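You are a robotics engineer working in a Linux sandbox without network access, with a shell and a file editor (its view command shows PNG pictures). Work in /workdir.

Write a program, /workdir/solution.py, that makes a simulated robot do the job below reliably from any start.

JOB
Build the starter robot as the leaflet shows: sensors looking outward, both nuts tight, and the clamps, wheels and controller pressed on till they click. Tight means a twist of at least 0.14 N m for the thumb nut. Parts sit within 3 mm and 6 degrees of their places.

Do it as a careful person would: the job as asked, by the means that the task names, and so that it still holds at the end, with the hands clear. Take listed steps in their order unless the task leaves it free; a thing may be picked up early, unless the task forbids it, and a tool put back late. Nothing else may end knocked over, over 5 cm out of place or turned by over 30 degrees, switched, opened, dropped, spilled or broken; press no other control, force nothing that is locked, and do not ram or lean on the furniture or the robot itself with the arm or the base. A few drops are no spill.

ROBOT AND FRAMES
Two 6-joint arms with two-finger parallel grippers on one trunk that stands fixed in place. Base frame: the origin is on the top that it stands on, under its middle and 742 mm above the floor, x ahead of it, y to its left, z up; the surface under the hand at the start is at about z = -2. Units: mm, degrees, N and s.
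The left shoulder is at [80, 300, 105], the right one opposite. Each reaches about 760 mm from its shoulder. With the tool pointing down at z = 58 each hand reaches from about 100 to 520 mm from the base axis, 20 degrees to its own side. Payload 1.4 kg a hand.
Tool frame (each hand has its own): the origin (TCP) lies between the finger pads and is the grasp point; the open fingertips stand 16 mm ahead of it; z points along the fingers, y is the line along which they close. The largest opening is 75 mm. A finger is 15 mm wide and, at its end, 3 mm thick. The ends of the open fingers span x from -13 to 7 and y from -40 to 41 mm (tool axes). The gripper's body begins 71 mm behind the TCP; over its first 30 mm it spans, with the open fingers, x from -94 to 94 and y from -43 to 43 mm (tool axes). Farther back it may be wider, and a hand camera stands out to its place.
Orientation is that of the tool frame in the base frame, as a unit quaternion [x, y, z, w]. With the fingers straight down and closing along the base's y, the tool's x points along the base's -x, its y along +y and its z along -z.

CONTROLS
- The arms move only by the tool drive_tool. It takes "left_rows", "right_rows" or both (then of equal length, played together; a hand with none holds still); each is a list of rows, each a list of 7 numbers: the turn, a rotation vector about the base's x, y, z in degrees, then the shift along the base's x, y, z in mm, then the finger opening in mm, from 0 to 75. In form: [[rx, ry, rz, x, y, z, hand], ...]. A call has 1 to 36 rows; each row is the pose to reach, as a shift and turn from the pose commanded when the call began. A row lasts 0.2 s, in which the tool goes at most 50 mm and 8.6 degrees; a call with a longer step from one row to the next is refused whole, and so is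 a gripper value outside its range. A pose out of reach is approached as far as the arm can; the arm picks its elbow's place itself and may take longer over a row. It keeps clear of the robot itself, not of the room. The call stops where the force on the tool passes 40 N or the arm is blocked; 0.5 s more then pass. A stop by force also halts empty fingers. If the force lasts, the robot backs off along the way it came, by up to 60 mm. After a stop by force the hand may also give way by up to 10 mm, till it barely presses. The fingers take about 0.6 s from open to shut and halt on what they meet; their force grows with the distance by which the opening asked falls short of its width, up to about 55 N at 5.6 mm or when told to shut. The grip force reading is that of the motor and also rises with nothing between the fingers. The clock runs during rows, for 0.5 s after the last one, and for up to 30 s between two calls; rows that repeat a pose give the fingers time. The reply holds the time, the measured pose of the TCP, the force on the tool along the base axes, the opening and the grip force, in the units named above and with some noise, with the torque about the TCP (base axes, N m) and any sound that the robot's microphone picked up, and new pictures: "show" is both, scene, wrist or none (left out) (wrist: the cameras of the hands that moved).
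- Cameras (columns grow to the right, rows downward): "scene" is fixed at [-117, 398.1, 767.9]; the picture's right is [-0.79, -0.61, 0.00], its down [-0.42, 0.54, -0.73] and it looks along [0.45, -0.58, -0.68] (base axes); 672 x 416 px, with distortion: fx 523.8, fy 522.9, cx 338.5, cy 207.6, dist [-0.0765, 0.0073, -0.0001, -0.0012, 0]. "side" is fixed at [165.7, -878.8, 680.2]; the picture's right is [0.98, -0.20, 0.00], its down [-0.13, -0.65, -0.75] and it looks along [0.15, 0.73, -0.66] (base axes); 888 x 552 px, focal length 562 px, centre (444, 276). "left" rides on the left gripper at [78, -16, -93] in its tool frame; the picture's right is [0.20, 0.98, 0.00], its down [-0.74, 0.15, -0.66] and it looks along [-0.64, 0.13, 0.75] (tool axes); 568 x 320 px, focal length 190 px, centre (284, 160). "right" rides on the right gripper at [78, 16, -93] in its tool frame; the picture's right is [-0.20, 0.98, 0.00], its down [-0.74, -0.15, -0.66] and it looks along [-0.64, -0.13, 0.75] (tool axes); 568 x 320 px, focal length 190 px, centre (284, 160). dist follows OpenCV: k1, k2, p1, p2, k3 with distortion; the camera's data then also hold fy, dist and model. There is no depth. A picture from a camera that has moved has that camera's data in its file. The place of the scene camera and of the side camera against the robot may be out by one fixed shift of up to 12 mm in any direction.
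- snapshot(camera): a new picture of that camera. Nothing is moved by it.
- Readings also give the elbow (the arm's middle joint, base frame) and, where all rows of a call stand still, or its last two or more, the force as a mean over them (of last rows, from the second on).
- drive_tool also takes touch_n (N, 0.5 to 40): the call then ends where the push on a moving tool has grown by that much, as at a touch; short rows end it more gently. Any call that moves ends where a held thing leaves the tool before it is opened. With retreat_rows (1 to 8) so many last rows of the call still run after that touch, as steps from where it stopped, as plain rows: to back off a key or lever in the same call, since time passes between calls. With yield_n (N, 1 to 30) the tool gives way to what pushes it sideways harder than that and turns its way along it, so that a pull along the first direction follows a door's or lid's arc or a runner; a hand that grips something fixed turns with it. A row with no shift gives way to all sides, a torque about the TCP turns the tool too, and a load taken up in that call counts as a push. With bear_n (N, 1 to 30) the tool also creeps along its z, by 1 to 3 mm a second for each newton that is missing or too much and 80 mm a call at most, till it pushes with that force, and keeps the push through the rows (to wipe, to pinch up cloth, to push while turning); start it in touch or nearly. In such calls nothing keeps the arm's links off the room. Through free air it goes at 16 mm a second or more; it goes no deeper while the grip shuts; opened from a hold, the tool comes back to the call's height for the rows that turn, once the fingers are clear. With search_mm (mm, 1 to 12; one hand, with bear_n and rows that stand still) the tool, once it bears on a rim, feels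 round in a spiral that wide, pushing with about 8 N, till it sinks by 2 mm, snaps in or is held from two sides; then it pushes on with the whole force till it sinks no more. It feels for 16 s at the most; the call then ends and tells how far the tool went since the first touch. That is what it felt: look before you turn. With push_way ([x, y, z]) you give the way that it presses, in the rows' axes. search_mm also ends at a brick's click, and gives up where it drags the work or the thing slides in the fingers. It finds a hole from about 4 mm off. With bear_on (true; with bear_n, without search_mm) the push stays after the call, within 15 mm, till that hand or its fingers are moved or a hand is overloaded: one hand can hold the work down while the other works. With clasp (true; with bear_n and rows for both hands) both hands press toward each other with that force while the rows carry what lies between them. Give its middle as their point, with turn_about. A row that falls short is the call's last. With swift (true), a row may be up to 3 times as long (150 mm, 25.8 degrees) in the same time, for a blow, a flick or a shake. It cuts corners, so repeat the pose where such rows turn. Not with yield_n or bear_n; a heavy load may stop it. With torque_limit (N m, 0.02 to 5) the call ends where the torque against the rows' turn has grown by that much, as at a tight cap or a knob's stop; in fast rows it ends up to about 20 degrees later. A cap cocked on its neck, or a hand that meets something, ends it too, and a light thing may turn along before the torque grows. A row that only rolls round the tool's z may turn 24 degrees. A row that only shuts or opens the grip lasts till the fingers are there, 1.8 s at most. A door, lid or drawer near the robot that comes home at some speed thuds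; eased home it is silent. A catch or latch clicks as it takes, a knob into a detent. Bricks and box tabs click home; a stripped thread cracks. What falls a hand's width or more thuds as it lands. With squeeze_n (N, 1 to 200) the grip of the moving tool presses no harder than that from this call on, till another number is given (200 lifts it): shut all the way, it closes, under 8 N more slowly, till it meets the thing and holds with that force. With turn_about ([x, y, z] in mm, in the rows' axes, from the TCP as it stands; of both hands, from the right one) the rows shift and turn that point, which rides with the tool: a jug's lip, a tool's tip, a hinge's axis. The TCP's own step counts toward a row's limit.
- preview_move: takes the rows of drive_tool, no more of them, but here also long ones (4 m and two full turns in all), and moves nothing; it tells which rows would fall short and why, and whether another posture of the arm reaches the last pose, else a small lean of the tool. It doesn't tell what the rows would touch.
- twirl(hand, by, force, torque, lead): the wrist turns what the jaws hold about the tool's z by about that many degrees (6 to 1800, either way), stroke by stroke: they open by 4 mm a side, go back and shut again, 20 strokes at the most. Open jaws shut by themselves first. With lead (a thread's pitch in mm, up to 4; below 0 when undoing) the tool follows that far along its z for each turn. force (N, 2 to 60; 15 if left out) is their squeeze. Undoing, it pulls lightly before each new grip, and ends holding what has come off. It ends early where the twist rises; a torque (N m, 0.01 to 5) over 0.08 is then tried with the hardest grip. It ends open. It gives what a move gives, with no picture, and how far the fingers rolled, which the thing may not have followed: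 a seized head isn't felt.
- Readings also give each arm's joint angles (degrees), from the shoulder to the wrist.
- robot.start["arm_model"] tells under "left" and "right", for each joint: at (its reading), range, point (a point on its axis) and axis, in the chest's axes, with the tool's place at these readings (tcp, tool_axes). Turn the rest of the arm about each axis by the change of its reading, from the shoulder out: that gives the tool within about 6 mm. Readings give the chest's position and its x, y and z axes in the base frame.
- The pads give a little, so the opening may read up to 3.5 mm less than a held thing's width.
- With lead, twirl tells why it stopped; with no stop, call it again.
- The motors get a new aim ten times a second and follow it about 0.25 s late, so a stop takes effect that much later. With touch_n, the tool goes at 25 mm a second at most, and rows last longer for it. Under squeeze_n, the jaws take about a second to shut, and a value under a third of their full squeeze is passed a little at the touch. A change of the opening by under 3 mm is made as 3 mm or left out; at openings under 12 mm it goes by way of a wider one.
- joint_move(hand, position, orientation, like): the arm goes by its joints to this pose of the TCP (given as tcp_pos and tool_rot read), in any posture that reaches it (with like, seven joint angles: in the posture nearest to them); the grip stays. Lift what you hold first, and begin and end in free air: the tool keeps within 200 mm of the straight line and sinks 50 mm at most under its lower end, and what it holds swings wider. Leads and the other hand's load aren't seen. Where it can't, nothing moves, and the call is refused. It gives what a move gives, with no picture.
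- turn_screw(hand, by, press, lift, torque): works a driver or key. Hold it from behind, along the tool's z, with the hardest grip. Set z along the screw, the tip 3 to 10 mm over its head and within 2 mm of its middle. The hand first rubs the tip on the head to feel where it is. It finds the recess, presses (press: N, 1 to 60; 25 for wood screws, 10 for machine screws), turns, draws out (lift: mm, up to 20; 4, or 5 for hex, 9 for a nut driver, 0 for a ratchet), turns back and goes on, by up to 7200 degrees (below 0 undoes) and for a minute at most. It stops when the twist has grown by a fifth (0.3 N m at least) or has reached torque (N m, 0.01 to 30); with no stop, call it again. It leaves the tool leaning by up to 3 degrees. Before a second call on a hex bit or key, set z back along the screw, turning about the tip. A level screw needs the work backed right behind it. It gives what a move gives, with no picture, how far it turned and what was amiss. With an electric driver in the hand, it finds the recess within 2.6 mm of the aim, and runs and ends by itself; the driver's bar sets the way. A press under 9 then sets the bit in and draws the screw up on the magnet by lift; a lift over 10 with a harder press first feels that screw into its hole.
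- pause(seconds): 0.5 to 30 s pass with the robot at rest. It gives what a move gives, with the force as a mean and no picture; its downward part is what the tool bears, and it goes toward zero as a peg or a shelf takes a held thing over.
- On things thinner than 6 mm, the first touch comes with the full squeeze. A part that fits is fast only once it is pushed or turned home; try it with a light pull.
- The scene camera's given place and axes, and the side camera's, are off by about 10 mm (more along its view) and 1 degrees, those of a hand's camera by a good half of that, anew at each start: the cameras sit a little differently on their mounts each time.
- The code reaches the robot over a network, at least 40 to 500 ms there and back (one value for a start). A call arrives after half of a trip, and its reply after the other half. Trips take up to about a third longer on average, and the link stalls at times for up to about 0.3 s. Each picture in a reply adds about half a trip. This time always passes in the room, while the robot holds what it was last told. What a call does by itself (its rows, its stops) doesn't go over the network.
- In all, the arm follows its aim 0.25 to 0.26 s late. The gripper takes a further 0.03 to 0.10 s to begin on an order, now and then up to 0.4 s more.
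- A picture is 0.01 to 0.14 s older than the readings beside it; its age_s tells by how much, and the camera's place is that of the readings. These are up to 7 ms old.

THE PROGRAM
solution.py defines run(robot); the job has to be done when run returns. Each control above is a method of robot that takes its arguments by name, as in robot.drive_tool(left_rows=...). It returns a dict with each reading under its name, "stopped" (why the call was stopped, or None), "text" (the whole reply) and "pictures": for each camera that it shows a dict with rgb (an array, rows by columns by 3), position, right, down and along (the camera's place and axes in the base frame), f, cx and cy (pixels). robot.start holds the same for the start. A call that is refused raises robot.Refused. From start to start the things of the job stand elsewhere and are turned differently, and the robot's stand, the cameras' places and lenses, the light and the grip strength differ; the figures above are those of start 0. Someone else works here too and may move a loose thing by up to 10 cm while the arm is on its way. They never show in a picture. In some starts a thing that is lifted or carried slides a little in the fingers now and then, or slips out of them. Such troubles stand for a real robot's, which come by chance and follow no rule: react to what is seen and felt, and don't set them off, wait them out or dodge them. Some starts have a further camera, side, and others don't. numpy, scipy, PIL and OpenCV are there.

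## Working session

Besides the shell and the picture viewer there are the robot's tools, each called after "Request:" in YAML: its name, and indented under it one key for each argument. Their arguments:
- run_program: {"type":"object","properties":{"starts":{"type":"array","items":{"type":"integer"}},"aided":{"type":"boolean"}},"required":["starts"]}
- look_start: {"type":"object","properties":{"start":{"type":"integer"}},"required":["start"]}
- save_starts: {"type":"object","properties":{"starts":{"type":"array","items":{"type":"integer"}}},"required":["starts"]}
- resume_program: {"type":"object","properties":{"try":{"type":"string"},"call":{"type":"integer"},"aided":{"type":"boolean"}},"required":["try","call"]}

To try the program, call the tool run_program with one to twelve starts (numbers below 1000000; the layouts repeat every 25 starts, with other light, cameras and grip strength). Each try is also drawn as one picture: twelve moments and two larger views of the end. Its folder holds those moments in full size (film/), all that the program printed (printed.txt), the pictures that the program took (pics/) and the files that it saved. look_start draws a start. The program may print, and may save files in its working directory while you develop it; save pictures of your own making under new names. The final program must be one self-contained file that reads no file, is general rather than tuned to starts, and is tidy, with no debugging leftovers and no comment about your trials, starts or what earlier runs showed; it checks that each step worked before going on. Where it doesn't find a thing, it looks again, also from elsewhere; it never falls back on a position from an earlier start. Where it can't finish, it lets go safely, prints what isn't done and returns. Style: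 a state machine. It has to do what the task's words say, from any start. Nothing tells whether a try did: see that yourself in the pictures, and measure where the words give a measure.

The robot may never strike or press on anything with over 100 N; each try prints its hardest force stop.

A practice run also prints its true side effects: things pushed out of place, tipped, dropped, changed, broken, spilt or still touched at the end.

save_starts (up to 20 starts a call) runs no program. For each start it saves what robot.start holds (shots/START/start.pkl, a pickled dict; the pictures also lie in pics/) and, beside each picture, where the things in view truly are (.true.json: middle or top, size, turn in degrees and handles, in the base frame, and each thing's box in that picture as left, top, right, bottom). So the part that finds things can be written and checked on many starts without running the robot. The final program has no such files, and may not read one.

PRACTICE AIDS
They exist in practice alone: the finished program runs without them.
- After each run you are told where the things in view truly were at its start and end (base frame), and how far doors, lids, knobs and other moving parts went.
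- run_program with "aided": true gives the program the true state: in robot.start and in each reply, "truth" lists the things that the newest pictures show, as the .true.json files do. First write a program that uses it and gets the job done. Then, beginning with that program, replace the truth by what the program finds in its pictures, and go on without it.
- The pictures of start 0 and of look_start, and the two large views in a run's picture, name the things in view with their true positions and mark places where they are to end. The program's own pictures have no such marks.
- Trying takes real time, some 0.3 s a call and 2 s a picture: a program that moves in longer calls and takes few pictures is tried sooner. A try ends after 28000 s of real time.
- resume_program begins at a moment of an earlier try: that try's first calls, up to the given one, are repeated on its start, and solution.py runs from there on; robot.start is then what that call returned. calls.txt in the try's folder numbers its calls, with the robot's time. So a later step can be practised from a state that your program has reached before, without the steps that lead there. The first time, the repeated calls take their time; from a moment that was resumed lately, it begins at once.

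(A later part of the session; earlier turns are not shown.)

```bash
cd /workdir && cat src/k_skills.py
```

```text
# ------------------------------------------------------------------ taking, setting down and fitting parts

HARDEST, GENTLE = 32.0, 4.0
HOME, BESIDE, CREEP = 1.7, 5.5, 1.0


def scatter(count):
    """The points of a spiral that fills the plane evenly, from its middle out."""
    return np.sqrt(count) * np.cos(2.4 * count + np.array([0, np.pi / 2, 0]))


class Handler(Planner):
    aside = trim = np.zeros(3)

    def watch(self, arm, reply, thing, first=False):
        """Takes in a picture that has to show the thing, and what the arm holds."""
        supports = self.look(arm, reply, thing)
        if first and thing is not self.chassis and supports[thing]:
            if (half := self.half_turn(arm, Picture(reply["pictures"][arm.hand]), thing)) is not None:
                self.turn_about(thing, half)
                raise Trouble(f"the {thing.kind.name} faces the other way")
        for wanted in (arm.held, thing):
            if wanted and supports[wanted] * (2 if wanted is arm.held else self.lenience(wanted.kind)) < SEEN:
                raise Lost(wanted)
        return supports

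    def straddle(self, thing, stance, pose):
        """Brings the open fingers round the pinch of a stance at a pose in the frame of a thing."""
        arm, pinch = stance.arm, stance.grasp.pinch

        def tool(back):
            return self.over_floor(self.pose(thing) @ pose @ stance.twin @ stance.grasp.tool, pinch) @ shift(z=-back)

        self.watch(arm, self.travel(arm, arm.posture(tool(HOVER)), stance.gap, show="wrist"), thing, first=True)
        self.watch(arm, arm.move(tool(30), 12, show="wrist"), thing)
        arm.settle(tool(22), 2.5)
        self.watch(arm, arm.move(tool(11), 5, show="wrist"), thing)
        if not arm.settle(tool(CREEP)) < 6:
            raise Trouble(f"something keeps the fingers from the {thing.kind.name}")

    def pick(self, thing, stance):
        arm, pinch = stance.arm, stance.grasp.pinch
        self.straddle(thing, stance, SAME)
        self.look(arm, arm.grip(pinch.width + 5, show="wrist"), thing)
        arm.grip(0, squeeze_n=45 if thing.kind.solid is NUT else 30)
        if arm.gap > pinch.width + 3:
            arm.grip(stance.gap)
            arm.settle(shift(z=3.5) @ arm.tool)
            arm.grip(0)
        pads = shift(z=-PAD) @ inv(arm.tool) @ self.pose(thing) @ stance.twin @ stance.grasp.tool @ shift(z=PAD)
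        if not -4 < arm.gap - pinch.width < 2:
            arm.grip(stance.gap)
            raise Lost(thing)
        self.odd *= 1 - around(self.middle(thing), 25)
        if thing.kind.name + " stand" in KINDS and thing.offset is SAME:
            self.things.append(Thing(KINDS[thing.kind.name + " stand"], thing.place, SAME))
        pads = to_pose(to_step(pads) * (0, 1, 0, 1, 0, 1))
        arm.held, arm.grasp, thing.place = thing, stance.grasp, None
        arm.first_hold = thing.offset = shift(z=PAD) @ pads @ shift(z=-PAD) @ inv(stance.grasp.tool)
        arm.move(shift(z=12) @ arm.tool @ shift(z=-3), 5)
        self.watch(arm, arm.move(shift(z=10) @ arm.tool @ shift(z=-25), show="wrist"), thing)
        log(" picked", round(arm.gap - pinch.width, 1), to_step(thing.offset @ stance.grasp.tool))

    def release(self, arm, width):
        """Opens the fingers as far as leaves them the most room on both their sides."""
        arm.held, obstacles = None, self.obstacles(arm.held)
        gap = max(np.ceil(width + np.arange(1.2, 10)),
                  key=lambda gap: min(self.clearance(arm, arm.tool, gap, obstacles), (gap - width) / 2) - abs(gap - width - 5) / 50)
        arm.grip(gap)
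        log(" release", gap - width, round(arm.gap - gap, 1))
        if arm.gap < gap - 1:
            self.work_loose(arm, width)

    def work_loose(self, arm, width):
        """Frees fingers that have opened against something: tries smaller openings till the chassis stays behind as they rise."""
        start, play = arm.tool, arm.gap - width
        for share in (0.7, 0.95, 0.4):
            arm.grip(0)
            before = self.touch_look(arm, arm.grip(width + 0.2 + share * play, show="wrist"))[self.chassis]
            if self.touch_look(arm, arm.move(start @ shift(z=-13), 4, show="wrist"))[self.chassis] >= 0.75 * before:
                return
            arm.move(start, 4)

    def height(self, thing):
        """How far over the table a thing's lowest point is."""
        return carry(self.pose(thing), thing.kind.solid.corners)[:, 2].min() - self.world.table

    def set_down(self, thing, stance):
        """Puts the held part on the table at a station."""
        arm, station = stance.arm, stance.station

        def tool(height):
            return shift(z=height) @ station.pose @ stance.twin @ inv(thing.offset)

        self.watch(arm, self.travel(arm, arm.joints_for(tool(40)), show="wrist"), thing)
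        self.watch(arm, arm.move(tool(9), 10, show="wrist"), thing)
        arm.move(tool(4), 3)
        lag = arm.lag
        arm.move(shift(z=-self.height(thing) - 4) @ arm.tool, 2.5)
        arm.ease((lag + arm.lag) / 2)
        log(" set", round(self.height(thing), 1))
        if self.height(thing) > 4 + 2 * self.setbacks:
            self.odd += (self.shown + 1) * around(self.middle(thing), 15)
            raise Trouble(f"something lies where the {thing.kind.name} was to be put")
        lies = shift(*self.middle(thing)[:2] - carry(station.lies, thing.kind.solid.middle)[:2]) @ station.lies
        arm.grip(0, squeeze_n=GENTLE)
        thing.place, thing.offset = self.world.new_place(), station.rest
        self.world.put(thing.place, lies @ inv(station.rest), (3, 3, 4))
        self.release(arm, stance.grasp.pinch.width)
        arm.ease(lag)
        self.look_after(arm, self.withdraw(arm), thing)

    def look_after(self, arm, reply, thing):
        """Sees how a part lies that was let go on the table, if need be from other sides too."""
        self.upset.add(thing.kind)
        support = self.look(arm, reply, thing)[thing]
        if support < WELL_SEEN:
            log(" looking after", thing.kind.name)
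            thing.belief, thing.lead = 0.3, 0
            self.unseen += 3 * around(self.middle(thing), 40)
            self.world.loosen(thing.place, (8, 8, 20))
            self.survey([thing.kind], 4, lambda: thing.sure)
            if support > SEEN and all(length(self.middle(other) - self.middle(thing)) > 45 for other in self.all_of(thing.kind)):
                thing.belief = 0.5
                self.things.append(thing)

    def slide(self, handle, here, there):
        """Slides the chassis over the table by a part of it."""
        arm, start, pinch = here.arm, self.pose(self.chassis), here.grasp.pinch
        offset = inv(start) @ here.station.pose
        self.straddle(self.chassis, here, offset)
        arm.grip(0, squeeze_n=20)
        start, goal, lag = self.pose(self.chassis), there.station.pose @ inv(offset), arm.lag
        hold, count = inv(start) @ arm.tool, int(np.abs(apart(start, goal)).max() / 4) + 2
        postures = [arm.joints_for(between(start, goal, share) @ hold) for share in np.linspace(0, 1, count)]
        arm.send([joints + lag + arm.strain(joints, self.world.tool(arm.hand, joints)[:3, 3], (0, 0, -2)) for joints in postures])
        self.world.put(self.chassis.place, arm.tool @ inv(hold), (3, 3, 4))
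        self.release(arm, max(arm.gap + 1, pinch.width))
        arm.ease(lag)
        self.watch(arm, self.withdraw(arm), self.chassis)

    def drag(self, thing, stance, step):
        """Draws a part over the table, pinched by the very fingertips."""
        arm = stance.arm
        self.straddle(thing, stance, inv(self.pose(thing)) @ stance.station.pose)
        lag, start = arm.lag, arm.tool
        arm.grip(0, squeeze_n=20)
        if arm.gap > 2:
            arm.play(arm.line(shift(*step) @ arm.tool, 4))
        self.world.put(thing.place, shift(*apart(start, arm.tool)[3:5]) @ self.world.pose(thing.place), (4, 4, 12))
        log(" dragged", arm.gap, step, apart(start, arm.tool)[3:])
        arm.move(shift(z=start[2, 3] - arm.tool[2, 3] - 3) @ arm.tool, 2.5)
        arm.grip(0, squeeze_n=GENTLE)
        arm.grip(stance.gap)
        arm.ease(lag)
        self.look_after(arm, arm.move(shift(z=25) @ arm.tool @ shift(z=-20), 8, show="wrist"), thing)

    def rake(self, thing, stance, step):
        """Lowers a fingertip behind a part and pushes that over the table."""
        arm, middle = stance.arm, self.middle(thing)

        def tool(up, back=0):
            return shift(*self.middle(thing) - middle + (0, 0, up)) @ self.over_floor(stance.tool, stance.grasp.pinch) @ shift(z=-back)

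        self.look(arm, self.travel(arm, arm.posture(tool(15, HOVER)), stance.gap, show="wrist"), thing)
        self.look(arm, arm.move(tool(15, 25), 8, show="wrist"), thing)
        for up in (14, 0):
            arm.settle(tool(up), 2.5)
        arm.move(shift(*3 * unit(step)) @ tool(-3), 2.5)
        arm.play(arm.line(shift(*step) @ arm.tool, 4))
        self.world.put(thing.place, shift(*0.6 * step) @ self.world.pose(thing.place), (6, 6, 15))
        log(" raked", step)
        self.look_after(arm, arm.move(shift(z=25) @ arm.tool @ shift(z=-20), 8, show="wrist"), thing)

    def aim(self, seat, height, snuggle=-1.0):
        """The shift of a part that is so far short of its seat, and so far toward a wall that guides it in."""
        return np.dot((height, snuggle), (seat.way, seat.wall)) + np.cross(seat.way, self.aside) + self.trim

    def seat_tool(self, thing, stance, *shortfall):
        """The tool's pose with the held part short of its seat."""
        seat = stance.station.seat
        return self.pose(self.chassis) @ shift(*self.aim(seat, *shortfall)) @ seat.pose @ stance.twin @ inv(thing.offset)

    def seat_error(self, thing, stance):
        """The turn and shift of the held part from its seat, in the chassis' axes."""
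        middle = shift(*thing.kind.solid.middle)
        return apart(stance.station.seat.pose @ stance.twin @ middle, inv(self.pose(self.chassis)) @ self.pose(thing) @ middle)

    def seat_height(self, thing, stance):
        return self.seat_error(thing, stance)[3:] @ stance.station.seat.way

    def feel_table(self, thing, stance):
        """Stands a held wheel on the table before its shaft, where it is at the shaft's height."""
        arm, seat = stance.arm, stance.station.seat
        for height in (12, 3):
            self.watch(arm, arm.move(shift(z=height) @ self.seat_tool(thing, stance, seat.entry + 7), 6, show="wrist"), self.chassis)
        lag = arm.lag
        arm.move(shift(z=-self.seat_error(thing, stance)[5] - 5) @ arm.tool, 2.5)
        self.watch(arm, arm.ease(lag, show="wrist"), self.chassis)
        self.trim = np.array([0, 0, self.seat_error(thing, stance)[5] + 0.5])
        log(" table", self.trim, arm.force, truth(self, thing, stance))

    def line_up(self, thing, stance):
        """Brings the held part to just short of where it meets its seat."""
        arm, seat = stance.arm, stance.station.seat
        if seat.hold == "shaft":
            self.feel_table(thing, stance)
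        for height in (9, 4.5, 1.8, 4, 1.8, 4, 1.8)[bool(self.aside.any() or self.trim.any()):]:
            self.watch(arm, arm.move(self.seat_tool(thing, stance, seat.entry + height), 6, show="wrist"), self.chassis)
            miss = self.seat_error(thing, stance)[3:] - self.aim(seat, seat.entry)
            if height < 2 and length(np.cross(miss, seat.way)) < 0.8:
                break
        if length(miss) > 7:
            raise Awkward(f"something is in the way of the {thing.kind.name}")
        log(" above", self.seat_error(thing, stance), truth(self, thing, stance))

    def touch_look(self, arm, reply, *fitted):
        """Takes in a picture after a touch that may have shifted the chassis."""
        self.world.loosen(self.chassis.place, 1.5)
        return self.look(arm, reply, self.chassis, *fitted, slips=SLIPS[:2])

    def sink(self, thing, stance, lag):
        """Lets the held part into its seat as far as it goes under a light push; gives how far it has yet to go."""
        arm, seat, before = stance.arm, stance.station.seat, np.inf
        while seat.snug - 1 < (height := self.seat_height(thing, stance)) < before - 1:
            snuggle = -1 if height > seat.entry - 1.3 else 2.5 * (height > seat.snug + 0.5)
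            before, postures = height, arm.line(self.seat_tool(thing, stance, min(height, seat.entry + 1) - 5, snuggle), 2)
            self.touch_look(arm, arm.send(np.add(postures + postures[-1:], lag), show="wrist"))
            log("  in", self.seat_error(thing, stance), arm.force, truth(self, thing, stance))
        return height

    def felt_miss(self, thing, stance):
        """The shift from its seat of a held part that rests on a rim, whose height tells how far it is from the camera."""
        arm, seat, axes = stance.arm, stance.station.seat, self.pose(self.chassis)[:3, :3]
        ray = unit(self.middle(thing) - arm.camera[:3, 3]) @ axes
        ray *= ray @ seat.way / ((ray @ seat.way) ** 2 + 0.1)
        rise = np.clip(min(np.subtract((*seat.rims, seat.snug), self.seat_height(thing, stance)), key=abs), -4, 4)
        slight = np.clip(rise, -1.3, 1.3)
        if abs(rise) < 4 and seat.way[2]:
            step = shift(*(rise - slight) * axes @ ray @ arm.tool[:3, :3])
            arm.first_hold, thing.offset = step @ arm.first_hold, step @ thing.offset
        return self.seat_error(thing, stance)[3:] - self.trim + slight * ray * (abs(rise) < 4) * seat.way[2]

    def sweep(self, thing, stance, count):
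        """Slides the held part, which rests on a rim, across the middle of its seat, each time a little differently."""
        arm, seat, start, axes = stance.arm, stance.station.seat, stance.arm.tool, self.pose(self.chassis)[:3, :3]
        miss, borne = self.felt_miss(thing, stance) + 0.3 * scatter(count + 0.1), arm.force[2]
        across = axes @ (np.cross(seat.way, np.cross(seat.way, miss)) + np.sign(seat.entry - 1.3 - miss @ seat.way) * np.multiply(seat.wall, 1.5))
        for _ in range(9):
            arm.play(arm.line(shift(*unit(across) * 2.2) @ arm.tool, 1.2))
            if apart(start, arm.tool)[3:] @ unit(across) > length(across) + 0.9 or arm.force[2] > borne + 4:
                break
        log("  wiggled", self.seat_error(thing, stance), arm.force, truth(self, thing, stance))

    def press(self, arm, seat, lag, force):
        """Presses down with about this force and lets off again; gives the force to try next."""
        foot, before = carry(self.pose(self.chassis), seat.foot), arm.tool
        arm.ease(lag + arm.strain(arm.joints, foot, self.pose(self.chassis)[:3, :3] @ seat.push * force))
        felt = length(arm.force)
        reply = arm.ease(lag, show="wrist")
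        dragged = (carry(arm.tool @ inv(before), foot) - foot)[:2]
        if length(dragged) > 3:
            self.world.put(self.chassis.place, shift(*dragged) @ self.pose(self.chassis), 2)
        self.touch_look(arm, reply)
        return min(force * min(1.35, HARDEST / (felt + 1)), 1.15 * HARDEST)

    def insert(self, thing, stance, attempt):
        """Feels the held part into its seat and presses it, if it is pressed from above; gives whether it is in."""
        arm, seat = stance.arm, stance.station.seat
        lag, force, presses = arm.lag, 15 if seat.snug else 6, 0
        for count in range(7):
            height = self.sink(thing, stance, lag)
            astray = count == 0 and self.seat_error(thing, stance)[3:] @ seat.wall < -1
            if not seat.short and height < seat.snug + 2.5 and not astray:
                harder = self.press(arm, seat, lag, force)
                log("  pushed", self.seat_error(thing, stance), round(force), truth(self, thing, stance))
                height = self.seat_height(thing, stance)
                if height < seat.snug + 1.2:
                    force, presses = harder, presses + 1
                thing.home = self.clicked if seat.hold else height < HOME and presses >= seat.presses[0]
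            if length(np.cross(self.seat_error(thing, stance)[3:], seat.way)) > BESIDE and not self.clicked:
                return self.back_out(thing, stance, lag)
            guided = (seat.short or height > seat.snug + 2.5) and self.guided(thing, stance, count)
            if (thing.home or guided or presses == seat.presses[1] or count > 1 + presses or
                    (seat.short and height < self.deepest(thing, stance) + 1.2)):
                break
            if height > HOME:
                self.sweep(thing, stance, count + 2 * attempt)
        arm.ease(lag)
        return thing.home or guided or height < self.deepest(thing, stance) + 1.5 + attempt * (not seat.snug)

    def back_out(self, thing, stance, lag):
        """Draws a held part that has gone down beside its seat straight out again."""
        arm, seat, thing.home = stance.arm, stance.station.seat, False
        way = self.pose(self.chassis)[:3, :3] @ seat.way * (seat.entry + 6 - self.seat_height(thing, stance))
        log("  beside")
        arm.ease(lag)
        arm.move(shift(*way) @ arm.tool, 4)
        return False

    def guided(self, thing, stance, sweeps):
        """Whether the held part is so far in, or so well lined up, that it slides on by itself once it is let go."""
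        seat, miss = stance.station.seat, self.seat_error(thing, stance)[3:]
        return miss @ seat.way < seat.rims[-1] - 6.5 or (seat.hold == "hooks" and sweeps > 0 and miss[2] < 9.5 and abs(miss[0]) < 0.8)

    def deepest(self, thing, stance):
        """How far short of its seat the held part is when it binds, or when the fingers meet what is built."""
        arm, seat, built = stance.arm, stance.station.seat, [(part.kind, self.pose(part)) for part in self.fitted]
        return next((height for height in np.arange(seat.snug, seat.snug + 4, 0.5)
                     if self.clearance(arm, self.seat_tool(thing, stance, height), arm.gap, built) > -0.5), seat.snug)

    def withdraw(self, arm):
        """Draws the opened fingers out of the work."""
        goal = arm.tool @ shift(z=-45)
        reply = arm.move(goal, 8, show="wrist")
        return arm.move(goal, 8, show="wrist") if reply["stopped"] else reply

    def fit(self, thing, stance):
        """Puts the held part into its seat and lets go."""
        arm, seat = stance.arm, stance.station.seat
        self.clicked, self.aside, self.trim = False, np.zeros(3), np.zeros(3)
        hover = shift(z=25) @ self.seat_tool(thing, stance, seat.entry + 3)
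        self.watch(arm, self.travel(arm, arm.joints_for(hover), show="wrist"), self.chassis)
        for attempt in range(6):
            self.aside = 0.6 * scatter(attempt) * (-1) ** self.setbacks
            self.line_up(thing, stance)
            if attempt == 5:
                raise Trouble(f"the {thing.kind.name} does not go in")
            if self.insert(thing, stance, attempt):
                break
        height = 0 if thing.home else min(self.seat_height(thing, stance), seat.snug + 3)
        thing.place, thing.offset, thing.seat = self.chassis.place, shift(*np.multiply(seat.way, height)) @ seat.pose, seat
        thing.tries = 0
        self.fitted.append(thing)
        self.release(arm, stance.grasp.pinch.width)
        self.inspect(arm, thing)

    def inspect(self, arm, thing):
        """Draws the hand off a fitted part and sees whether that is in its seat, and how deep."""
        support, thing.tries = self.touch_look(arm, self.withdraw(arm), thing)[thing], thing.tries + 1
        if thing.kind is KINDS["motor"]:
            thing.home = support > 0.4 and -2 < thing.proud < 1.1 + 0.3 * thing.tries
        elif not thing.seat.hold:
            thing.home = (support > 0.36 or thing.tries > 1) and abs(thing.proud) < HOME + 0.2 + 0.3 * (thing.tries + thing.home)
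        elif thing.seat.hold in ("hooks", "shaft", "click"):
            thing.home = self.clicked or (thing.tries > 3 and support > SEEN and abs(thing.proud) < 1)
        log(" fitted", thing.kind.name, thing.home, round(thing.proud, 1), round(support, 2), truth(self, thing))
        if thing.home:
            thing.offset = thing.seat.pose
        elif support < SEEN / 2 and thing.tries > 2:
            raise Lost(thing)
```

```bash
cd /workdir && cat src/l_fastening.py src/m_builder.py
```

```text
# ------------------------------------------------------------------ making parts fast

SNUG_TWIST, TIGHT_TWIST, THREAD = 0.11, 0.26, 6.05 * 360
LEAST_STROKES = (10, 7, 5, 4)


class Fastener(Handler):
    def squeeze_on(self, wheel):
        """Presses a wheel home between its hub and the back of its motor."""
        motor = min((thing for thing in self.fitted if thing.kind is KINDS["motor"]), key=lambda thing: length(apart(thing.offset, wheel.offset)[3:]))
        stance = self.stance_at(AXLE_ENDS, self.pose(motor))
        arm = stance.arm
        self.straddle(self.chassis, stance, motor.offset)
        for force in (20, 35, 55):
            if not self.clicked:
                self.touch_look(arm, arm.grip(0, squeeze_n=force, show="wrist"))
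                log("  squeezed", force, arm.gap, truth(self, wheel))
        width = arm.gap + 1
        self.release(arm, width)
        self.inspect(arm, wheel)
        if width < 46 and not wheel.home:
            raise Lost(wheel)

    def press_on(self, thing):
        """Presses a part from above with the shut fingertips till it clicks, or once if it has no catch."""
        top = shift(*carry(thing.offset, thing.kind.solid.middle)[:2], carry(thing.offset, thing.kind.solid.corners)[:, 2].max())
        stance, force = self.stance_at(FINGERTIPS, self.pose(self.chassis) @ top), 24
        arm = stance.arm
        self.straddle(self.chassis, stance, top)
        lag = arm.lag
        for _ in range(3 if thing.seat.hold else 1):
            if not self.clicked:
                force = self.press(arm, thing.seat, lag, force)
                log("  pressed", round(force), to_step(inv(self.pose(self.chassis) @ top) @ arm.tool @ shift(z=16))[3:] + (0, 0, thing.proud), truth(self, thing))
        self.inspect(arm, thing)

    def press_again(self, thing):
        """Takes hold of a part that stands proud of its seat and presses it in."""
        stance = self.stance_at(thing.kind, self.pose(thing), thing)
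        arm = stance.arm
        self.straddle(self.chassis, stance, between(thing.seat.pose, thing.offset, 0.7))
        lag = arm.lag
        arm.grip(0, squeeze_n=45)
        if abs(arm.gap - stance.grasp.pinch.width) > 4:
            arm.grip(stance.gap)
            self.withdraw(arm)
            raise Lost(thing)
        self.press(arm, thing.seat, lag, 0.9 * HARDEST if thing.seat.snug else 12)
        self.release(arm, stance.grasp.pinch.width)
        self.inspect(arm, thing)

    def bracing(self, helper, nut):
        """The stance in which the helper holds the chassis down and leaves the most room over the nut, or None."""
        middle, worker = self.middle(nut), self.other(helper)
        forearm = np.linspace(middle[:2], BASE[worker.hand][:2], 8)
        stations = [Station(self, BRACE, self.pose(self.chassis) @ spot, self.obstacles()) for spot in BRACE_SPOTS]
        for station in stations:
            hull = (station.tools[..., :3, :3] @ HAND_POINTS[::3].T + station.tools[..., :3, 3:]).swapaxes(-1, -2) - middle
            near = np.hypot(length(hull[..., :2]), 3 * np.maximum(45 - hull[..., 2], 0)).min(-1)
            wrist = length((station.tools @ WRIST)[..., None, :2] - forearm).min(-1)
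            crowding = np.maximum(125 - near, 0) / 2 + np.maximum(210 - wrist, 0) / 3
            station.surcharge([crowding if arm is helper else np.inf for arm in self.arms])
        return best_stance(stations)

    def nut_tool(self, nut, angle):
        return self.pose(self.chassis) @ nut.seat.pose @ turn(z=-angle) @ ON_THREAD.tool

    def stroke(self, brace, nut):
        """The longest run of angles through which the hand that does not brace can turn the nut."""
        arm, obstacles, gap = self.other(brace.arm), self.obstacles(nut), ON_THREAD.pinch.gap
        links = link_points(brace.arm.hand, brace.arm.joints_for(brace.tool))[:-6, None]

        def clear_of_helper(tool):
            return (self.clearance(arm, tool, gap, [(HAND, brace.tool)]) > 12 and
                    length(link_points(arm.hand, arm.joints_for(tool))[:-6] - links).min() > 120)

        def free(tool):
            return (joint_room(arm.joints_for(tool)) > 6 and self.clearance(arm, tool, gap, obstacles) > -1 and
                    clear_of_helper(tool) and clear_of_helper(tool @ shift(z=-HOVER)))

        marks = "".join("x" if free(self.nut_tool(nut, angle)) else "-" for angle in range(0, 360, 8))
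        return 8 * np.arange(*max(re.finditer("x*", 2 * marks), key=lambda run: len(run[0])).span())

    def plan_turning(self, nut):
        """The brace that leaves the longest stroke, and that stroke."""
        braces = filter(None, (self.bracing(arm, nut) for arm in self.arms))
        return max(((brace, self.stroke(brace, nut)) for brace in braces), key=lambda way: len(way[1]), default=(None, []))

    def turning_cost(self, chassis):
        """How toilsome the loose nuts would be to turn with the chassis at this pose."""
        with self.world.supposing(self.chassis.place, chassis):
            strokes = [len(self.plan_turning(nut)[1]) for nut in self.fitted if nut.seat.hold == "thread" and not nut.home]
        return sum(max(150 / (stroke + 0.5) - 9, 0) for stroke in strokes)

    def twist(self, arm, nut, angles):
        """Turns a nut through one stroke, in ever smaller steps as it comes down and grows tight, and lets go."""
        lag, angle, twists = arm.lag, angles[0], [0]
        arm.grip(0, squeeze_n=200)
        if abs(arm.gap - ON_THREAD.pinch.width) > 4:
            arm.grip(ON_THREAD.pinch.gap)
            raise Lost(nut) if self.setbacks else Trouble("the fingers missed the nut")
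        while angle < angles[-1] and not nut.home:
            step = min(3 if nut.twist > SNUG_TWIST else max(THREAD - 150 - nut.screwed, 16), angles[-1] - angle)
            postures = [arm.joints_for(self.nut_tool(nut, mark)) for mark in np.linspace(angle, angle + step, int(step / 8.1) + 2)]
            arm.send([joints + lag + arm.strain(joints, self.middle(nut), (0, 0, -2)) for joints in postures])
            angle, nut.screwed, nut.twist = angle + step, nut.screwed + step, max(arm.torque[2], nut.twist - 0.02)
            twists.append(arm.torque[2])
            nut.home = np.mean(twists[-2:]) > TIGHT_TWIST
        log("  twist", len(twists) - 1, np.mean(twists[-2:]))
        arm.send([arm.joints + lag], ON_THREAD.pinch.gap)

    def turn_back(self, arm, nut, angles):
        """Lifts the open fingers off a nut, turns them back to the start of their stroke and sets them on again."""
        over = shift(z=-15)
        marks = [arm.joints_for(arm.tool @ over)] + [arm.joints_for(self.nut_tool(nut, angle) @ over) for angle in angles[::-1]]
        marks = [joints for joints in marks[:-1] if joints[5] <= marks[0][5]] + marks[-1:]
        postures = arm.line(arm.tool @ over, 5) + [joints for pair in zip(marks, marks[1:]) for joints in postures_between(arm.hand, *pair, 48)]
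        if self.touch_look(arm, arm.send(np.add(postures + marks[-1:], arm.free_lag), show="wrist"))[self.chassis] < 0.8 * SEEN:
            raise Trouble("the chassis gave way")
        arm.settle(self.nut_tool(nut, angles[0]) @ over, 4)
        arm.settle(self.nut_tool(nut, angles[0]), 2)
        log("    ", truth(self, nut))

    def screw_down(self, nut):
        """Turns a nut down stroke by stroke till it is tight, while the other hand holds the chassis."""
        brace, angles = self.plan_turning(nut)
        log("brace", brace and (brace.arm.hand, round(brace.cost)), 8 * len(angles))
        if len(angles) < LEAST_STROKES[self.slides]:
            raise Awkward("the two hands have no room at the nut")
        helper, arm = brace.arm, self.other(brace.arm)
        self.straddle(self.chassis, brace, inv(self.pose(self.chassis)) @ brace.station.pose)
        lag, helper.busy = helper.lag, True
        helper.ease(lag + helper.strain(helper.joints, carry(helper.tool, (0, 0, 16)), (0, 0, -18)))
        self.world.loosen(self.chassis.place, 2)
        self.straddle(self.chassis, Stance(None, arm, ON_THREAD, turn(z=-angles[0]), ON_THREAD.pinch.gap), nut.seat.pose)
        braced, most = helper.tool, max(nut.screwed, THREAD) + 360
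        self.twist(arm, nut, angles)
        while not nut.home and nut.screwed < most and length(apart(braced, helper.tool)[3:]) < 12:
            self.turn_back(arm, nut, angles)
            self.twist(arm, nut, angles)
        self.touch_look(arm, self.withdraw(arm))
        helper.ease(lag)
        helper.move(shift(z=20) @ helper.tool @ shift(z=-5), 5)
        self.touch_look(helper, self.withdraw(helper))
        helper.busy = False


# ------------------------------------------------------------------ the state machine

PARTS = [kind for kind in KINDS.values() if kind.pinches]
PATIENCE, MOST_DRAGS = 8, 10
MISHAPS = (Trouble, ArithmeticError, LookupError, ValueError)


class Builder(Fastener):
    """Each state is a method that does one step and gives the next state."""

    def __init__(self, robot):
        super().__init__(robot)
        self.part = self.taking = self.putting = self.trouble = None

    def build(self, state):
        while state:
            try:
                state = state()
            except MISHAPS as trouble:
                log("TROUBLE", repr(trouble), where(trouble))
                self.trouble = trouble
                if isinstance(trouble, Awkward) and self.slides < 3:
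                    state = self.shift_chassis
                elif isinstance(trouble, Unhandy) and self.drags < MOST_DRAGS:
                    state = self.draw_near
                else:
                    self.setbacks += 1
                    state = self.recover if self.setbacks < PATIENCE else self.finish

    def open_seats(self):
        """The empty seats of the leaflet's first step that is not done."""
        empty = [seat for seat in SEATS if not any(thing.seat is seat for thing in self.fitted)]
        return [seat for seat in empty if seat.kind is empty[0].kind]

    def orient(self):
        self.locate_leaflet()
        for arm in self.arms:
            with contextlib.suppress(Trouble):
                self.leave_leaflet(arm)
        self.survey(PARTS, 36)
        self.refine_leaflet(0)
        return self.choose

    def choose(self):
        log("", save(self))
        seats = self.open_seats()
        if any(thing not in self.things for thing in self.fitted) or not self.all_of(KINDS["chassis"]):
            return self.seek_chassis
        if not all(thing.home for thing in self.fitted):
            return self.fasten
        if not seats:
            return self.finish
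        if all(thing.seat for thing in self.all_of(seats[0].kind)):
            return self.seek_part
        if self.setbacks in (2, 4, 6) and self.trouble or any(arm.held and arm.held.kind is not seats[0].kind for arm in self.arms):
            return self.put_aside
        self.part, self.taking, self.putting = self.plan(seats)
        return self.deliver if self.holder(self.part) else self.take

    def seek_chassis(self):
        self.survey([KINDS["chassis"]], 25)
        if self.lacking([KINDS["chassis"]]):
            raise Trouble("the chassis was not found")
        for thing in self.fitted:
            thing.place = self.chassis.place
        self.things += self.fitted
        return self.choose

    def seek_part(self):
        kind = self.open_seats()[0].kind
        for looks in (6, 25):
            self.survey([kind], looks, lambda: self.at_hand(kind))
            if not self.at_hand(kind):
                self.unseen = np.maximum(self.unseen, 0.15)
            self.upset |= set(self.lacking([kind]))
        if all(thing.seat for thing in self.all_of(kind)):
            raise Trouble(f"no {kind.name} was found")
        return self.choose

    def take(self):
        self.pick(self.part, self.taking)
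        return self.deliver

    def deliver(self):
        if self.putting.station.seat:
            self.fit(self.part, self.putting)
            return self.tick_off if self.part.home else self.choose
        self.set_down(self.part, self.putting)
        self.stops += 1
        if self.stops > 4:
            raise Trouble(f"the {self.part.kind.name} does not come to lie right")
        return self.choose

    def tick_off(self):
        """A part is home, so the next one gets the full patience."""
        self.setbacks = self.slides = self.drags = self.stops = 0
        self.used.clear()
        for arm in self.arms:
            arm.bumps = arm.bumps[-2:]
        return self.choose

    def put_aside(self):
        """Empties the hands, so that a part can be taken afresh."""
        self.trouble = None
        for arm in self.arms:
            if arm.held:
                self.set_down(arm.held, self.plan_rest(arm))
        return self.choose

    def shift_chassis(self):
        self.slides += 1
        self.lift_hands()
        self.slide(*self.plan_slide(self.turning_cost))
        return self.choose

    def draw_near(self):
        """Draws a part that no hand can take to a better place, or first takes away a part that lies next to it."""
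        thing, self.drags = self.trouble.thing, self.drags + 1
        self.survey([thing.kind], 4, lambda: thing.sure or thing not in self.things)
        if thing not in self.things:
            return self.choose
        gaps = {other: length(self.middle(other) - self.middle(thing)) for other in self.things if self.loose(other) and other.kind in PARTS[1:]}
        neighbours = [other for other in sorted(gaps, key=gaps.get) if 0 < gaps[other] < 160]
        for boldness in (0, 12, 18, 24, 30):
            if way := self.plan_drag(thing, self.bold_obstacles(thing, boldness)):
                log("drag", thing.kind.name, self.middle(thing), boldness, way[0].gap, way[0].tool[:3, 2], round(way[0].station.pose[2, 3] - self.world.table))
                (self.rake if way[0].station.kind is RAKE else self.drag)(thing, *way)
                return self.choose
            for other in neighbours:
                if stance := best_stance([Station(self, other.kind, self.pose(other), self.bold_obstacles(other, boldness / 2))]):
                    log("clear", other.kind.name)
                    self.pick(other, stance)
                    return self.put_aside
        self.drags = MOST_DRAGS
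        raise Trouble(f"the {thing.kind.name} is out of reach")

    def fasten(self):
        part = self.part = next(thing for thing in self.fitted if not thing.home)
        if part.tries > (1 if part.proud > part.seat.snug + 1.5 else 3 if part.seat.hold else 2):
            return self.take_out
        ways = {"motor": self.press_on, "clamp": self.press_on, "wheel": self.squeeze_on, "nut": self.screw_down, "controller": self.press_on}
        ways.get(part.kind.name, self.press_again)(part)
        if not part.home:
            raise Trouble(f"the {part.kind.name} is not fast")
        return self.tick_off

    def take_out(self):
        """Takes a part that has missed its seat off the chassis again."""
        part, stance = self.part, self.stance_at(self.part.kind, self.pose(self.part), self.part)
        self.fitted.remove(part)
        part.seat, part.place = None, self.world.new_place()
        self.world.put(part.place, self.pose(self.chassis), 2)
        self.pick(part, stance)
        return self.choose

    def recover(self):
        """Forgets what was lost and takes the hands up out of the work."""
        if isinstance(self.trouble, Lost):
            thing, arm = self.trouble.thing, self.holder(self.trouble.thing)
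            if not arm or arm.gap < 6:
                self.forget(thing)
            if arm and arm.gap < 6:
                arm.held, self.drops = None, self.drops + 1
                self.setbacks = min(self.setbacks, max(self.drops - 4, 0))
                self.upset.add(thing.kind)
            if thing.seat:
                self.fitted.remove(thing)
                self.upset.add(thing.kind)
        self.lift_hands()
        return self.choose

    def lift_hands(self):
        for arm in sorted(self.arms, key=lambda arm: arm.busy):
            if arm.tool[2, 3] < self.world.table + 85:
                arm.command, arm.busy = None, False
                arm.move(shift(z=10) @ arm.tool @ shift(z=arm.tool[2, 3] - self.world.table - 85), 8)

    def finish(self):
        """Puts down what is held, takes the hands clear of the work and tells what isn't done."""
        trouble = self.trouble
        for step in (self.lift_hands, self.put_aside, *(functools.partial(step, arm) for step in (self.let_go, self.stand_back) for arm in self.arms)):
            with contextlib.suppress(*MISHAPS):
                step()
        left = [seat.kind.name for seat in SEATS if not any(thing.seat is seat and thing.home for thing in self.fitted)]
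        print(f"Stopped because {trouble}. Not done: {', '.join(left)}." if left else "The starter robot is built.")

    def let_go(self, arm):
        """Lowers what an arm still holds till it touches something, and leaves it there."""
        if arm.held:
            arm.move(shift(z=-self.height(arm.held)) @ arm.tool, 4, touch_n=5)
            self.release(arm, arm.gap + 1)
            self.withdraw(arm)

    def stand_back(self, arm):
        self.make_way(arm, self.middle(self.chassis)[None] + [(0, 0, 0), (0, 0, 100)])


def run(robot):
    builder = Builder(robot)
    builder.build(builder.orient)
```

```bash
cd /workdir && cat src/f_kit.py src/i_eyes.py
```

```text
# ------------------------------------------------------------------ the kit: how its parts lie, are held and go together

PAD = 10.0


@dataclass(eq=False)
class Pinch:
    """Where the pads take a part: they close along the frame's y from so much room, and their tips keep over the floor."""
    frame: np.ndarray
    width: float
    cost: float = 0.0
    room: float = 14.0
    floor: float = 2.6

    @property
    def gap(self):
        return self.width + self.room


@dataclass(eq=False)
class Grasp:
    """A pinch and the tool's pose for it, in the part's frame."""
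    pinch: Pinch
    tool: np.ndarray


@dataclass(eq=False)
class Kind:
    name: str
    count: int
    solid: Solid
    colours: list = field(default_factory=list)
    pinches: list = field(default_factory=list)
    twins: list = field(default_factory=lambda: [SAME])
    falls: list = field(default_factory=list)
    leans: dict = field(default_factory=lambda: {0: 0})
    easy_tilt: float = 20.0

    def __post_init__(self):
        self.about_turn, self.overturn = (shift(*self.solid.middle) @ half @ shift(*-self.solid.middle) for half in (turn(z=180), turn(x=180)))
        self.skeleton = self.solid.skeleton(3 if self.solid.radius < 100 else self.solid.radius / 12)
        self.rests = [SAME] + [shift(*-carry(fall, self.solid.middle)[:2], -carry(fall, self.solid.corners)[:, 2].min()) @ fall
                               for fall in self.falls]
        self.grasps = [Grasp(pinch, pinch.frame @ turn(z=flip) @ turn(y=tilt) @ DOWN @ shift(z=-PAD))
                       for pinch in self.pinches for flip in (0, 180) for tilt in np.arange(-180, 180, 11.25)]

    def stands(self):
        """The rests in which the part may be put down, each with the leans from which it tips back into it."""
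        axes = [pinch.frame[:3, 1] for pinch in self.pinches]
        return [(self.rests[index], {tuple(angle * axis) for angle in np.arange(-lean, lean + 1, 11.25) for axis in axes})
                for index, lean in self.leans.items()]

    def turned(self, pose):
        """By how many degrees a pose in the part's frame differs from the nearest of its twins."""
        return np.arccos(np.clip(max(np.trace(pose @ twin) for twin in self.twins) / 2 - 1, -1, 1)) / RAD

    def period(self, rest):
        """The turn on the table after which a part that rests like this looks the same."""
        return 360 / sum((rest @ twin @ inv(rest))[2, 2] > 0.999 for twin in self.twins)


@dataclass(eq=False)
class Seat:
    """A part's pose on the chassis, and how far out of it, along way, it may land on rims and begins to bind.
    What holds it, the wall that guides it in, the slant of a push on it, and the least and most presses that it gets."""
    kind: Kind
    pose: np.ndarray
    rims: tuple
    snug: float = 0.0
    hold: str = ""
    way: tuple = (0, 0, 1)
    wall: tuple = (0, 0, 0)
    slant: float = 0.0
    presses: tuple = (0, 4)

    @property
    def entry(self):
        return self.rims[0]

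    @property
    def foot(self):
        """Where a push on the part passes into the chassis."""
        return np.r_[np.median(carry(self.pose, self.kind.skeleton), 0)[:2], carry(self.pose, self.kind.solid.corners)[:, 2].min() + 4]

    @property
    def push(self):
        """The way to push on the part: at the chassis' edge it slants inward, so as not to tip it."""
        return np.r_[-self.slant * unit(self.foot[:2]), -1]

    @property
    def short(self):
        """How far short of its seat the part is brought, if it is made fast in a step of its own."""
        return self.snug * (self.hold in ("hooks", "shaft", "thread"))


@dataclass(eq=False)
class Thing:
    """A thing rides at offset on a place of the world, or in the tool of the arm that holds it."""
    kind: Kind
    place: np.ndarray
    offset: np.ndarray
    seat: Seat = None
    belief: float = 0.0
    lead: float = 0.0
    home: bool = False
    screwed: float = 0.0
    twist: float = 0.0
    tries: int = 0

    @property
    def proud(self):
        """How far it stands out of its seat."""
        return apart(self.seat.pose, self.offset)[3:] @ self.seat.way

    @property
    def sure(self):
        """Whether enough views agree that it is there, and on the way it lies."""
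        return self.belief >= 1.5 and self.lead >= 0.2


def spins(axis, count, height=0.0):
    return [shift(z=height) @ turn(**{axis: 360 * index / count}) @ shift(z=-height) for index in range(count)]


ACROSS = turn(z=90)
KINDS = {kind.name: kind for kind in (
    Kind("chassis", 1, CHASSIS, [BLUE], [Pinch(shift(0, POSTS[0][1], PLATE + 23) @ ACROSS, 57, room=18)]),
    Kind("motor", 2, MOTOR, [BRASS, BRONZE], [Pinch(shift(z=15), 16), Pinch(shift(z=17) @ ACROSS, 36.3, 16, floor=11)], spins("x", 4, 8)),
    Kind("clamp", 2, CLAMP, [ORANGE], [Pinch(shift(-4, 0, 6.9) @ turn(y=-90), 23), Pinch(shift(-10.8, 0, 6.9) @ turn(y=-90) @ ACROSS, 13.8)],
         spins("x", 2, 6.9), [turn(y=90), turn(y=-90), turn(x=90)], {0: 11.25, 1: 22.5, 2: 0, 3: 0}),
    Kind("wheel", 2, WHEEL, [BLACK], [Pinch(shift(z=24), 40), Pinch(shift(z=38) @ ACROSS, 12, 30)], spins("x", 24, 24), [SAME, turn(y=90), turn(y=-90)],
         {1: 11.25, 2: 0, 3: 0}),
    Kind("battery", 1, BATTERY, [YELLOW], [Pinch(shift(z=13.5), 22), Pinch(shift(z=13.5) @ ACROSS, 44, 10), Pinch(shift(z=6) @ ACROSS, 44, 30)],
         spins("z", 2), [turn(x=90), turn(x=180)], {0: 22.5, 1: 11.25}),
    Kind("sensor", 3, SENSOR, [BLACK, GREEN, RED],
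         [Pinch(shift(z=20) @ ACROSS, 18), Pinch(shift(0, -5, 23) @ turn(x=3) @ ACROSS, 18, 20), Pinch(shift(z=29), 8, 24)],
         falls=[turn(x=-90), turn(x=67), turn(y=90), turn(y=-90)], leans={0: 0, 1: 0, 2: 0, 3: 0, 4: 0}),
    Kind("spacer", 4, SPACER, [CREAM], [Pinch(shift(z=21), 12)], spins("z", 24), [turn(x=90)], {0: 11.25, 1: 0}),
    Kind("deck", 1, DECK, [JADE], [Pinch(shift(z=21.5) @ ACROSS, 21), Pinch(shift(z=22), 34.8, 24)], falls=[SAME], leans={1: 0}),
    Kind("nut", 2, NUT, [BRASS], [Pinch(shift(z=12.5), 22), Pinch(shift(z=8), 22, 30)], spins("z", 24), [turn(x=180), turn(y=90)], {0: 11.25, 2: 11.25}),
    Kind("controller", 1, CONTROLLER, [NAVY],
         [Pinch(shift(0, -2, 18.8) @ ACROSS, 14, floor=12.6), Pinch(shift(z=12), 38, 10),
          *[Pinch(shift(7 * side, 0, 12) @ turn(y=-7.5 * side), 38, 14) for side in (-1, 1)]],
         falls=[turn(y=180), turn(y=110), turn(y=-110)], leans={0: 22.5, 2: 11.25, 3: 11.25}),
    Kind("strip", 1, STRIP, [WHITE], twins=spins("z", 2)),
    Kind("wheel stand", 2, WHEEL_STAND), Kind("deck stand", 1, DECK_STAND), Kind("leaflet", 1, LEAFLET))}

SIDES = ((1, SAME), (-1, turn(z=180)))
ON_PLATE = shift(z=PLATE)
SEATS = [
    *[Seat(KINDS["motor"], ON_PLATE @ shift(24 * side, AXLE) @ facing, (9.5, 6.8, 5), 2.8, wall=(-side, 0, 0), presses=(0, 2))
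      for side, facing in SIDES],
    *[Seat(KINDS["clamp"], ON_PLATE @ shift(24 * side, AXLE, 9.6) @ turn(y=90) @ shift(z=-6.9), (16, 6.8), 4, "hooks") for side, _ in SIDES],
    *[Seat(KINDS["wheel"], ON_PLATE @ shift(53 * side, AXLE, -16) @ facing, (10,), 3, "shaft", (side, 0, 0)) for side, facing in SIDES],
    Seat(KINDS["battery"], ON_PLATE @ shift(0, -17.5, 1.4), (3,)),
    *[Seat(KINDS["sensor"], ON_PLATE @ slot, (7.9,), 5, slant=0.2, presses=(2, 4)) for slot in SLOTS],
    *[Seat(KINDS["spacer"], ON_PLATE @ shift(x, y), (37, 26) if y > AXLE else (30.7,)) for x, y in POSTS],
    Seat(KINDS["deck"], ON_PLATE @ shift(0, AXLE, 12), (13, 7)),
    *[Seat(KINDS["nut"], ON_PLATE @ shift(x, y, 26), (11.2,), 5.5, "thread") for x, y in POSTS[2:]],
    Seat(KINDS["controller"], ON_PLATE @ shift(0, AXLE + 1.2, 27.8), (6,), 4.5, "click")]
AXLE_ENDS = Kind("axle", 0, MOTOR, pinches=[Pinch(shift(10, 0, 16.2) @ ACROSS, 56, room=8, floor=PLATE + 10.2)])
FINGERTIPS = Kind("top of a part", 0, MOTOR, pinches=[Pinch(shift(z=9), 0, room=0)], twins=spins("z", 12), easy_tilt=2.5)
BRACE = Kind("top of the chassis", 0, MOTOR, pinches=[Pinch(shift(z=11) @ turn(x=lean), 0, room=0) for lean in (0, 32, 50)], twins=spins("z", 18))
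RAKE = Kind("far side of a part", 0, MOTOR, twins=spins("z", 36), easy_tilt=38,
            pinches=[Pinch(turn(x=lean) @ shift(y=gap / 2), gap, gap / 6, room=0) for gap in (0, 72) for lean in (16, 30, 44, 56, 66, 76)])
ON_THREAD = Grasp(Pinch(SAME, 22, room=11), shift(z=14 + PAD) @ DOWN @ shift(1.3))
BRACE_SPOTS = [shift(side * x, y, PLATE) for side in (-1, 1) for x, y in ((33, -17), (37, -10))]


# ------------------------------------------------------------------ keeping track of things with the hand cameras

SEEN, WELL_SEEN = 0.3, 0.5
NUDGES = np.array([(0, 0, 0), (2, 2, 2), (7, 7, 5)])
MOUNT_SLIPS = [(0, 0, 0), *itertools.product((-4, 4), (-5, 5), (-9, 9))]
SLIPS = np.array([(0.7, 1.5, 0.8, 0.5, 0.6, 0.5, 1), (0.7, 1.5, 0.8, 2, 0.6, 2, 5), (2, 10, 2, 3, 0.6, 3, 5)])


class Watcher(Room):
    def fit_mount(self, arm, guess):
        """How well the fingers are seen in the arm's first pictures, and how the camera then sits on the hand."""
        usual, pose, firmness = inv(MOUNTS[arm.hand]), inv(guess), 1 / np.array([0.4, 0.4, 0.4, 5, 5, 10]) ** 2
        for reach, blur in ((20, 8), (14, 5), (10, 3), (6, 2), (4, 1), (3, 0.6)):
            matches = [Match(picture, [(fingers(gap), pose), (housing(arm.hand, gap), pose)], 0, up, reach)
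                       for picture, gap, up in arm.samples[len(arm.samples) > 2:]]
            for _ in range(4):
                back = restep(inv(pose))
                weight, pull = (np.mean(terms, 0) for terms in zip(*[match.pull(pose, blur) for match in matches]))
                pose = pose @ to_pose(np.linalg.solve(weight + (back.T * firmness) @ back,
                                                      pull + back.T @ (firmness * to_step(usual @ inv(pose)))))
        return np.mean([match.support(pose)[0] for match in matches]), inv(pose)

    def picture(self, arm, reply):
        """The picture of a hand's camera in a reply; the first few also tell how that camera is mounted."""
        picture = Picture(reply["pictures"][arm.hand])
        if len(arm.samples) < 6:
            arm.samples.append((picture, arm.gap, arm.camera[2, :3]))
            guesses = [arm.mount] + [MOUNTS[arm.hand] @ shift(*slip) for slip in MOUNT_SLIPS] * (len(arm.samples) < 4)
            arm.mount = max((self.fit_mount(arm, guess) for guess in guesses), key=lambda fit: fit[0])[1]
        return picture

    def in_view(self, arm, picture, farthest):
        """The things that the picture should show, the largest first."""
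        sizes = {}
        for thing in self.things:
            middle = carry(inv(arm.camera) @ self.pose(thing), thing.kind.solid.middle)
            size = thing.kind.solid.radius / max(middle[2], 1) * picture.f
            if middle[2] > 30 and length(middle) < farthest + thing.kind.solid.radius and picture.holds(picture.project(middle), -size / 2):
                sizes[thing] = size
        return sorted(sizes, key=sizes.get, reverse=True)

    def scene(self, arm, things):
        view, hand, other = inv(arm.camera), inv(arm.mount), self.other(arm)
        return ([(thing.kind.solid, view @ self.pose(thing)) for thing in things] +
                [(fingers(arm.gap), hand), (housing(arm.hand, arm.gap), hand)] + [(fingers(other.gap), view @ other.tool)] * other.busy)

    def sighting(self, arm, picture, things, thing, doubts, enough=WELL_SEEN):
        """Fits a thing under ever wider doubts till it is well seen; gives the best fit and the index of its doubt."""
        scene, which, best = self.scene(arm, things), things.index(thing), (Sighting(SAME), 0)
        for index, doubt in enumerate(doubts):
            seen = sight(picture, scene, which, arm.camera[2, :3], doubt + shape_doubt(*scene[which]), gloss=0.6)
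            if seen.count > 15 and seen.support > 1.15 * best[0].support:
                best = seen, index
            if best[0].support > enough:
                break
        return best

    def track(self, arm, picture, things, thing, nudges, least=SEEN):
        """Fits a thing on the table where it is expected, or else as if nudged, and learns from it; gives its support."""
        slopes = self.world.slopes(arm.hand, arm.joints, thing.place, self.pose(thing))
        doubt, own = slopes @ self.world.cov @ slopes.T, slopes[:, thing.place]
        seen, index = self.sighting(arm, picture, things, thing, [2 * doubt + own * nudge ** 2 @ own.T for nudge in nudges])
        if seen.support > least:
            self.world.loosen(thing.place, nudges[index])
            self.world.learn(slopes, seen.weight, seen.pull)
        return seen.support

    def track_riders(self, arm, picture, things, chassis, support):
        """Learns the chassis' place from the deck on it, or from the battery if all else shows poorly; gives the best support."""
        for rider in things:
            if rider.home and rider.kind.solid is DECK:
                support = max(support, self.track(arm, picture, things, rider, NUDGES[:1] if support > SEEN else NUDGES))
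            elif rider.home and rider.kind.solid is BATTERY and support < SEEN and chassis in things:
                if self.track(arm, picture, things, rider, NUDGES, WELL_SEEN) > WELL_SEEN:
                    support = max(self.track(arm, picture, things, chassis, NUDGES[1:2] / 2, SEEN / 2), SEEN)
        return support

    def track_held(self, arm, picture, things, slips):
        """Fits the thing in the fingers, which may have slid, most of all up or down; gives its support."""
        thing, up = arm.held, np.r_[0, 0, 0, arm.tool[2, :3] * (1, 0, 1)]
        thing.offset = arm.first_hold
        ways = restep(shift(z=-PAD) @ thing.offset) @ np.c_[np.eye(6), up]
        doubts = [ways * spread ** 2 @ ways.T for spread in slips]
        seen, index = self.sighting(arm, picture, things, thing, doubts, SEEN)
        if seen.support > SEEN:
            thing.offset = thing.offset @ to_pose(seen.step(thing.kind.solid, doubts[index]))
        return seen.support

    def track_fitted(self, arm, picture, things, thing):
        """Fits a part in its seat, out of which it may stand; gives its support."""
        way = np.r_[0, 0, 0, thing.seat.way @ thing.offset[:3, :3]]
        doubt = np.diag([1, 1, 1, 0.1, 0.1, 0.1]) + 3 ** 2 * np.outer(way, way)
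        seen, _ = self.sighting(arm, picture, things, thing, [doubt])
        if seen.support > SEEN:
            thing.offset = thing.offset @ to_pose(way * (way @ seen.step(thing.kind.solid, doubt)))
        return seen.support

    def spokes_behind(self, picture, scene, index, up):
        """Whether a wheel shows spokes on the side that should have none, or the other way round."""
        pose = scene[index][1]
        side = unit(inv(pose)[:3, 3] - WHEEL.middle)[0]
        hub = picture.project(carry(pose, HUB * (np.sign(side), 1, 1)))
        red = tones(np.maximum(picture.sample(hub[None])[0], 0))[render(scene, picture.rays(hub), up)[0] == index, 1]
        return abs(side) > 0.3 and len(red) > 30 and (np.ptp(np.percentile(red, (30, 92))) > 0.15) != (side > 0)

    def half_turn(self, arm, picture, thing):
        """The half turn by which a close picture shows a part on the table to lie otherwise than was thought, or None."""
        things, kind = self.in_view(arm, picture, 300), thing.kind
        scene, index, up = self.scene(arm, things), things.index(thing), arm.camera[2, :3]
        pose = scene[index][1]

        def support(half):
            scene[index] = kind.solid, pose @ half
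            glossy = kind.solid is NUT and (thing.offset @ half)[2, 2] < -0.9
            doubt = np.diag([0.5, 0.5, 25, 9, 9, 2]) + shape_doubt(*scene[index])
            return sight(picture, scene, index, up, doubt, gloss=0.6).support * (1.5 if glossy else 1)

        if kind.solid is WHEEL:
            return kind.about_turn if self.spokes_behind(picture, scene, index, up) else None
        rivals = [(kind.about_turn, 1.25)] * bool(kind.turned(kind.about_turn) > 90)
        rivals += [(kind.overturn, 1.07)] * bool(kind in self.upset and kind.solid in (NUT, BATTERY) and abs(thing.offset[2, 2]) > 0.9)
        return next((half for half, margin in rivals if support(half) > max(margin * support(SAME), SEEN)), None)

    def turn_about(self, thing, half):
        """Takes it that a part on the table lies turned by this half turn."""
        pose, offset = self.pose(thing) @ half, thing.offset @ half
        thing.offset = min(thing.kind.rests, key=lambda rest: length((offset @ inv(rest))[2] * (20, 20, 20, 1) - (0, 0, 20, 0)))
        self.world.put(thing.place, pose @ inv(thing.offset), 2)

    def look(self, arm, reply, *wanted, slips=SLIPS):
        """Takes in the picture of a reply; gives the support of each thing that it tried."""
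        picture = self.picture(arm, reply)
        things = self.in_view(arm, picture, 300)
        loose = [thing for thing in things if thing.kind.pinches and not thing.seat and not self.holder(thing) and thing not in wanted]
        supports = {thing: self.track_fitted(arm, picture, things, thing) if thing.seat else
                    self.track(arm, picture, things, thing, NUDGES if thing in wanted else NUDGES[:1])
                    for thing in [*wanted, *loose[:3]] if thing in things and not self.holder(thing)}
        for thing in wanted:
            if thing.kind.solid is CHASSIS:
                supports[thing] = self.track_riders(arm, picture, things, thing, supports.get(thing, 0))
        if arm.held in things:
            supports[arm.held] = self.track_held(arm, picture, things, slips)
        return collections.defaultdict(float, supports)
```

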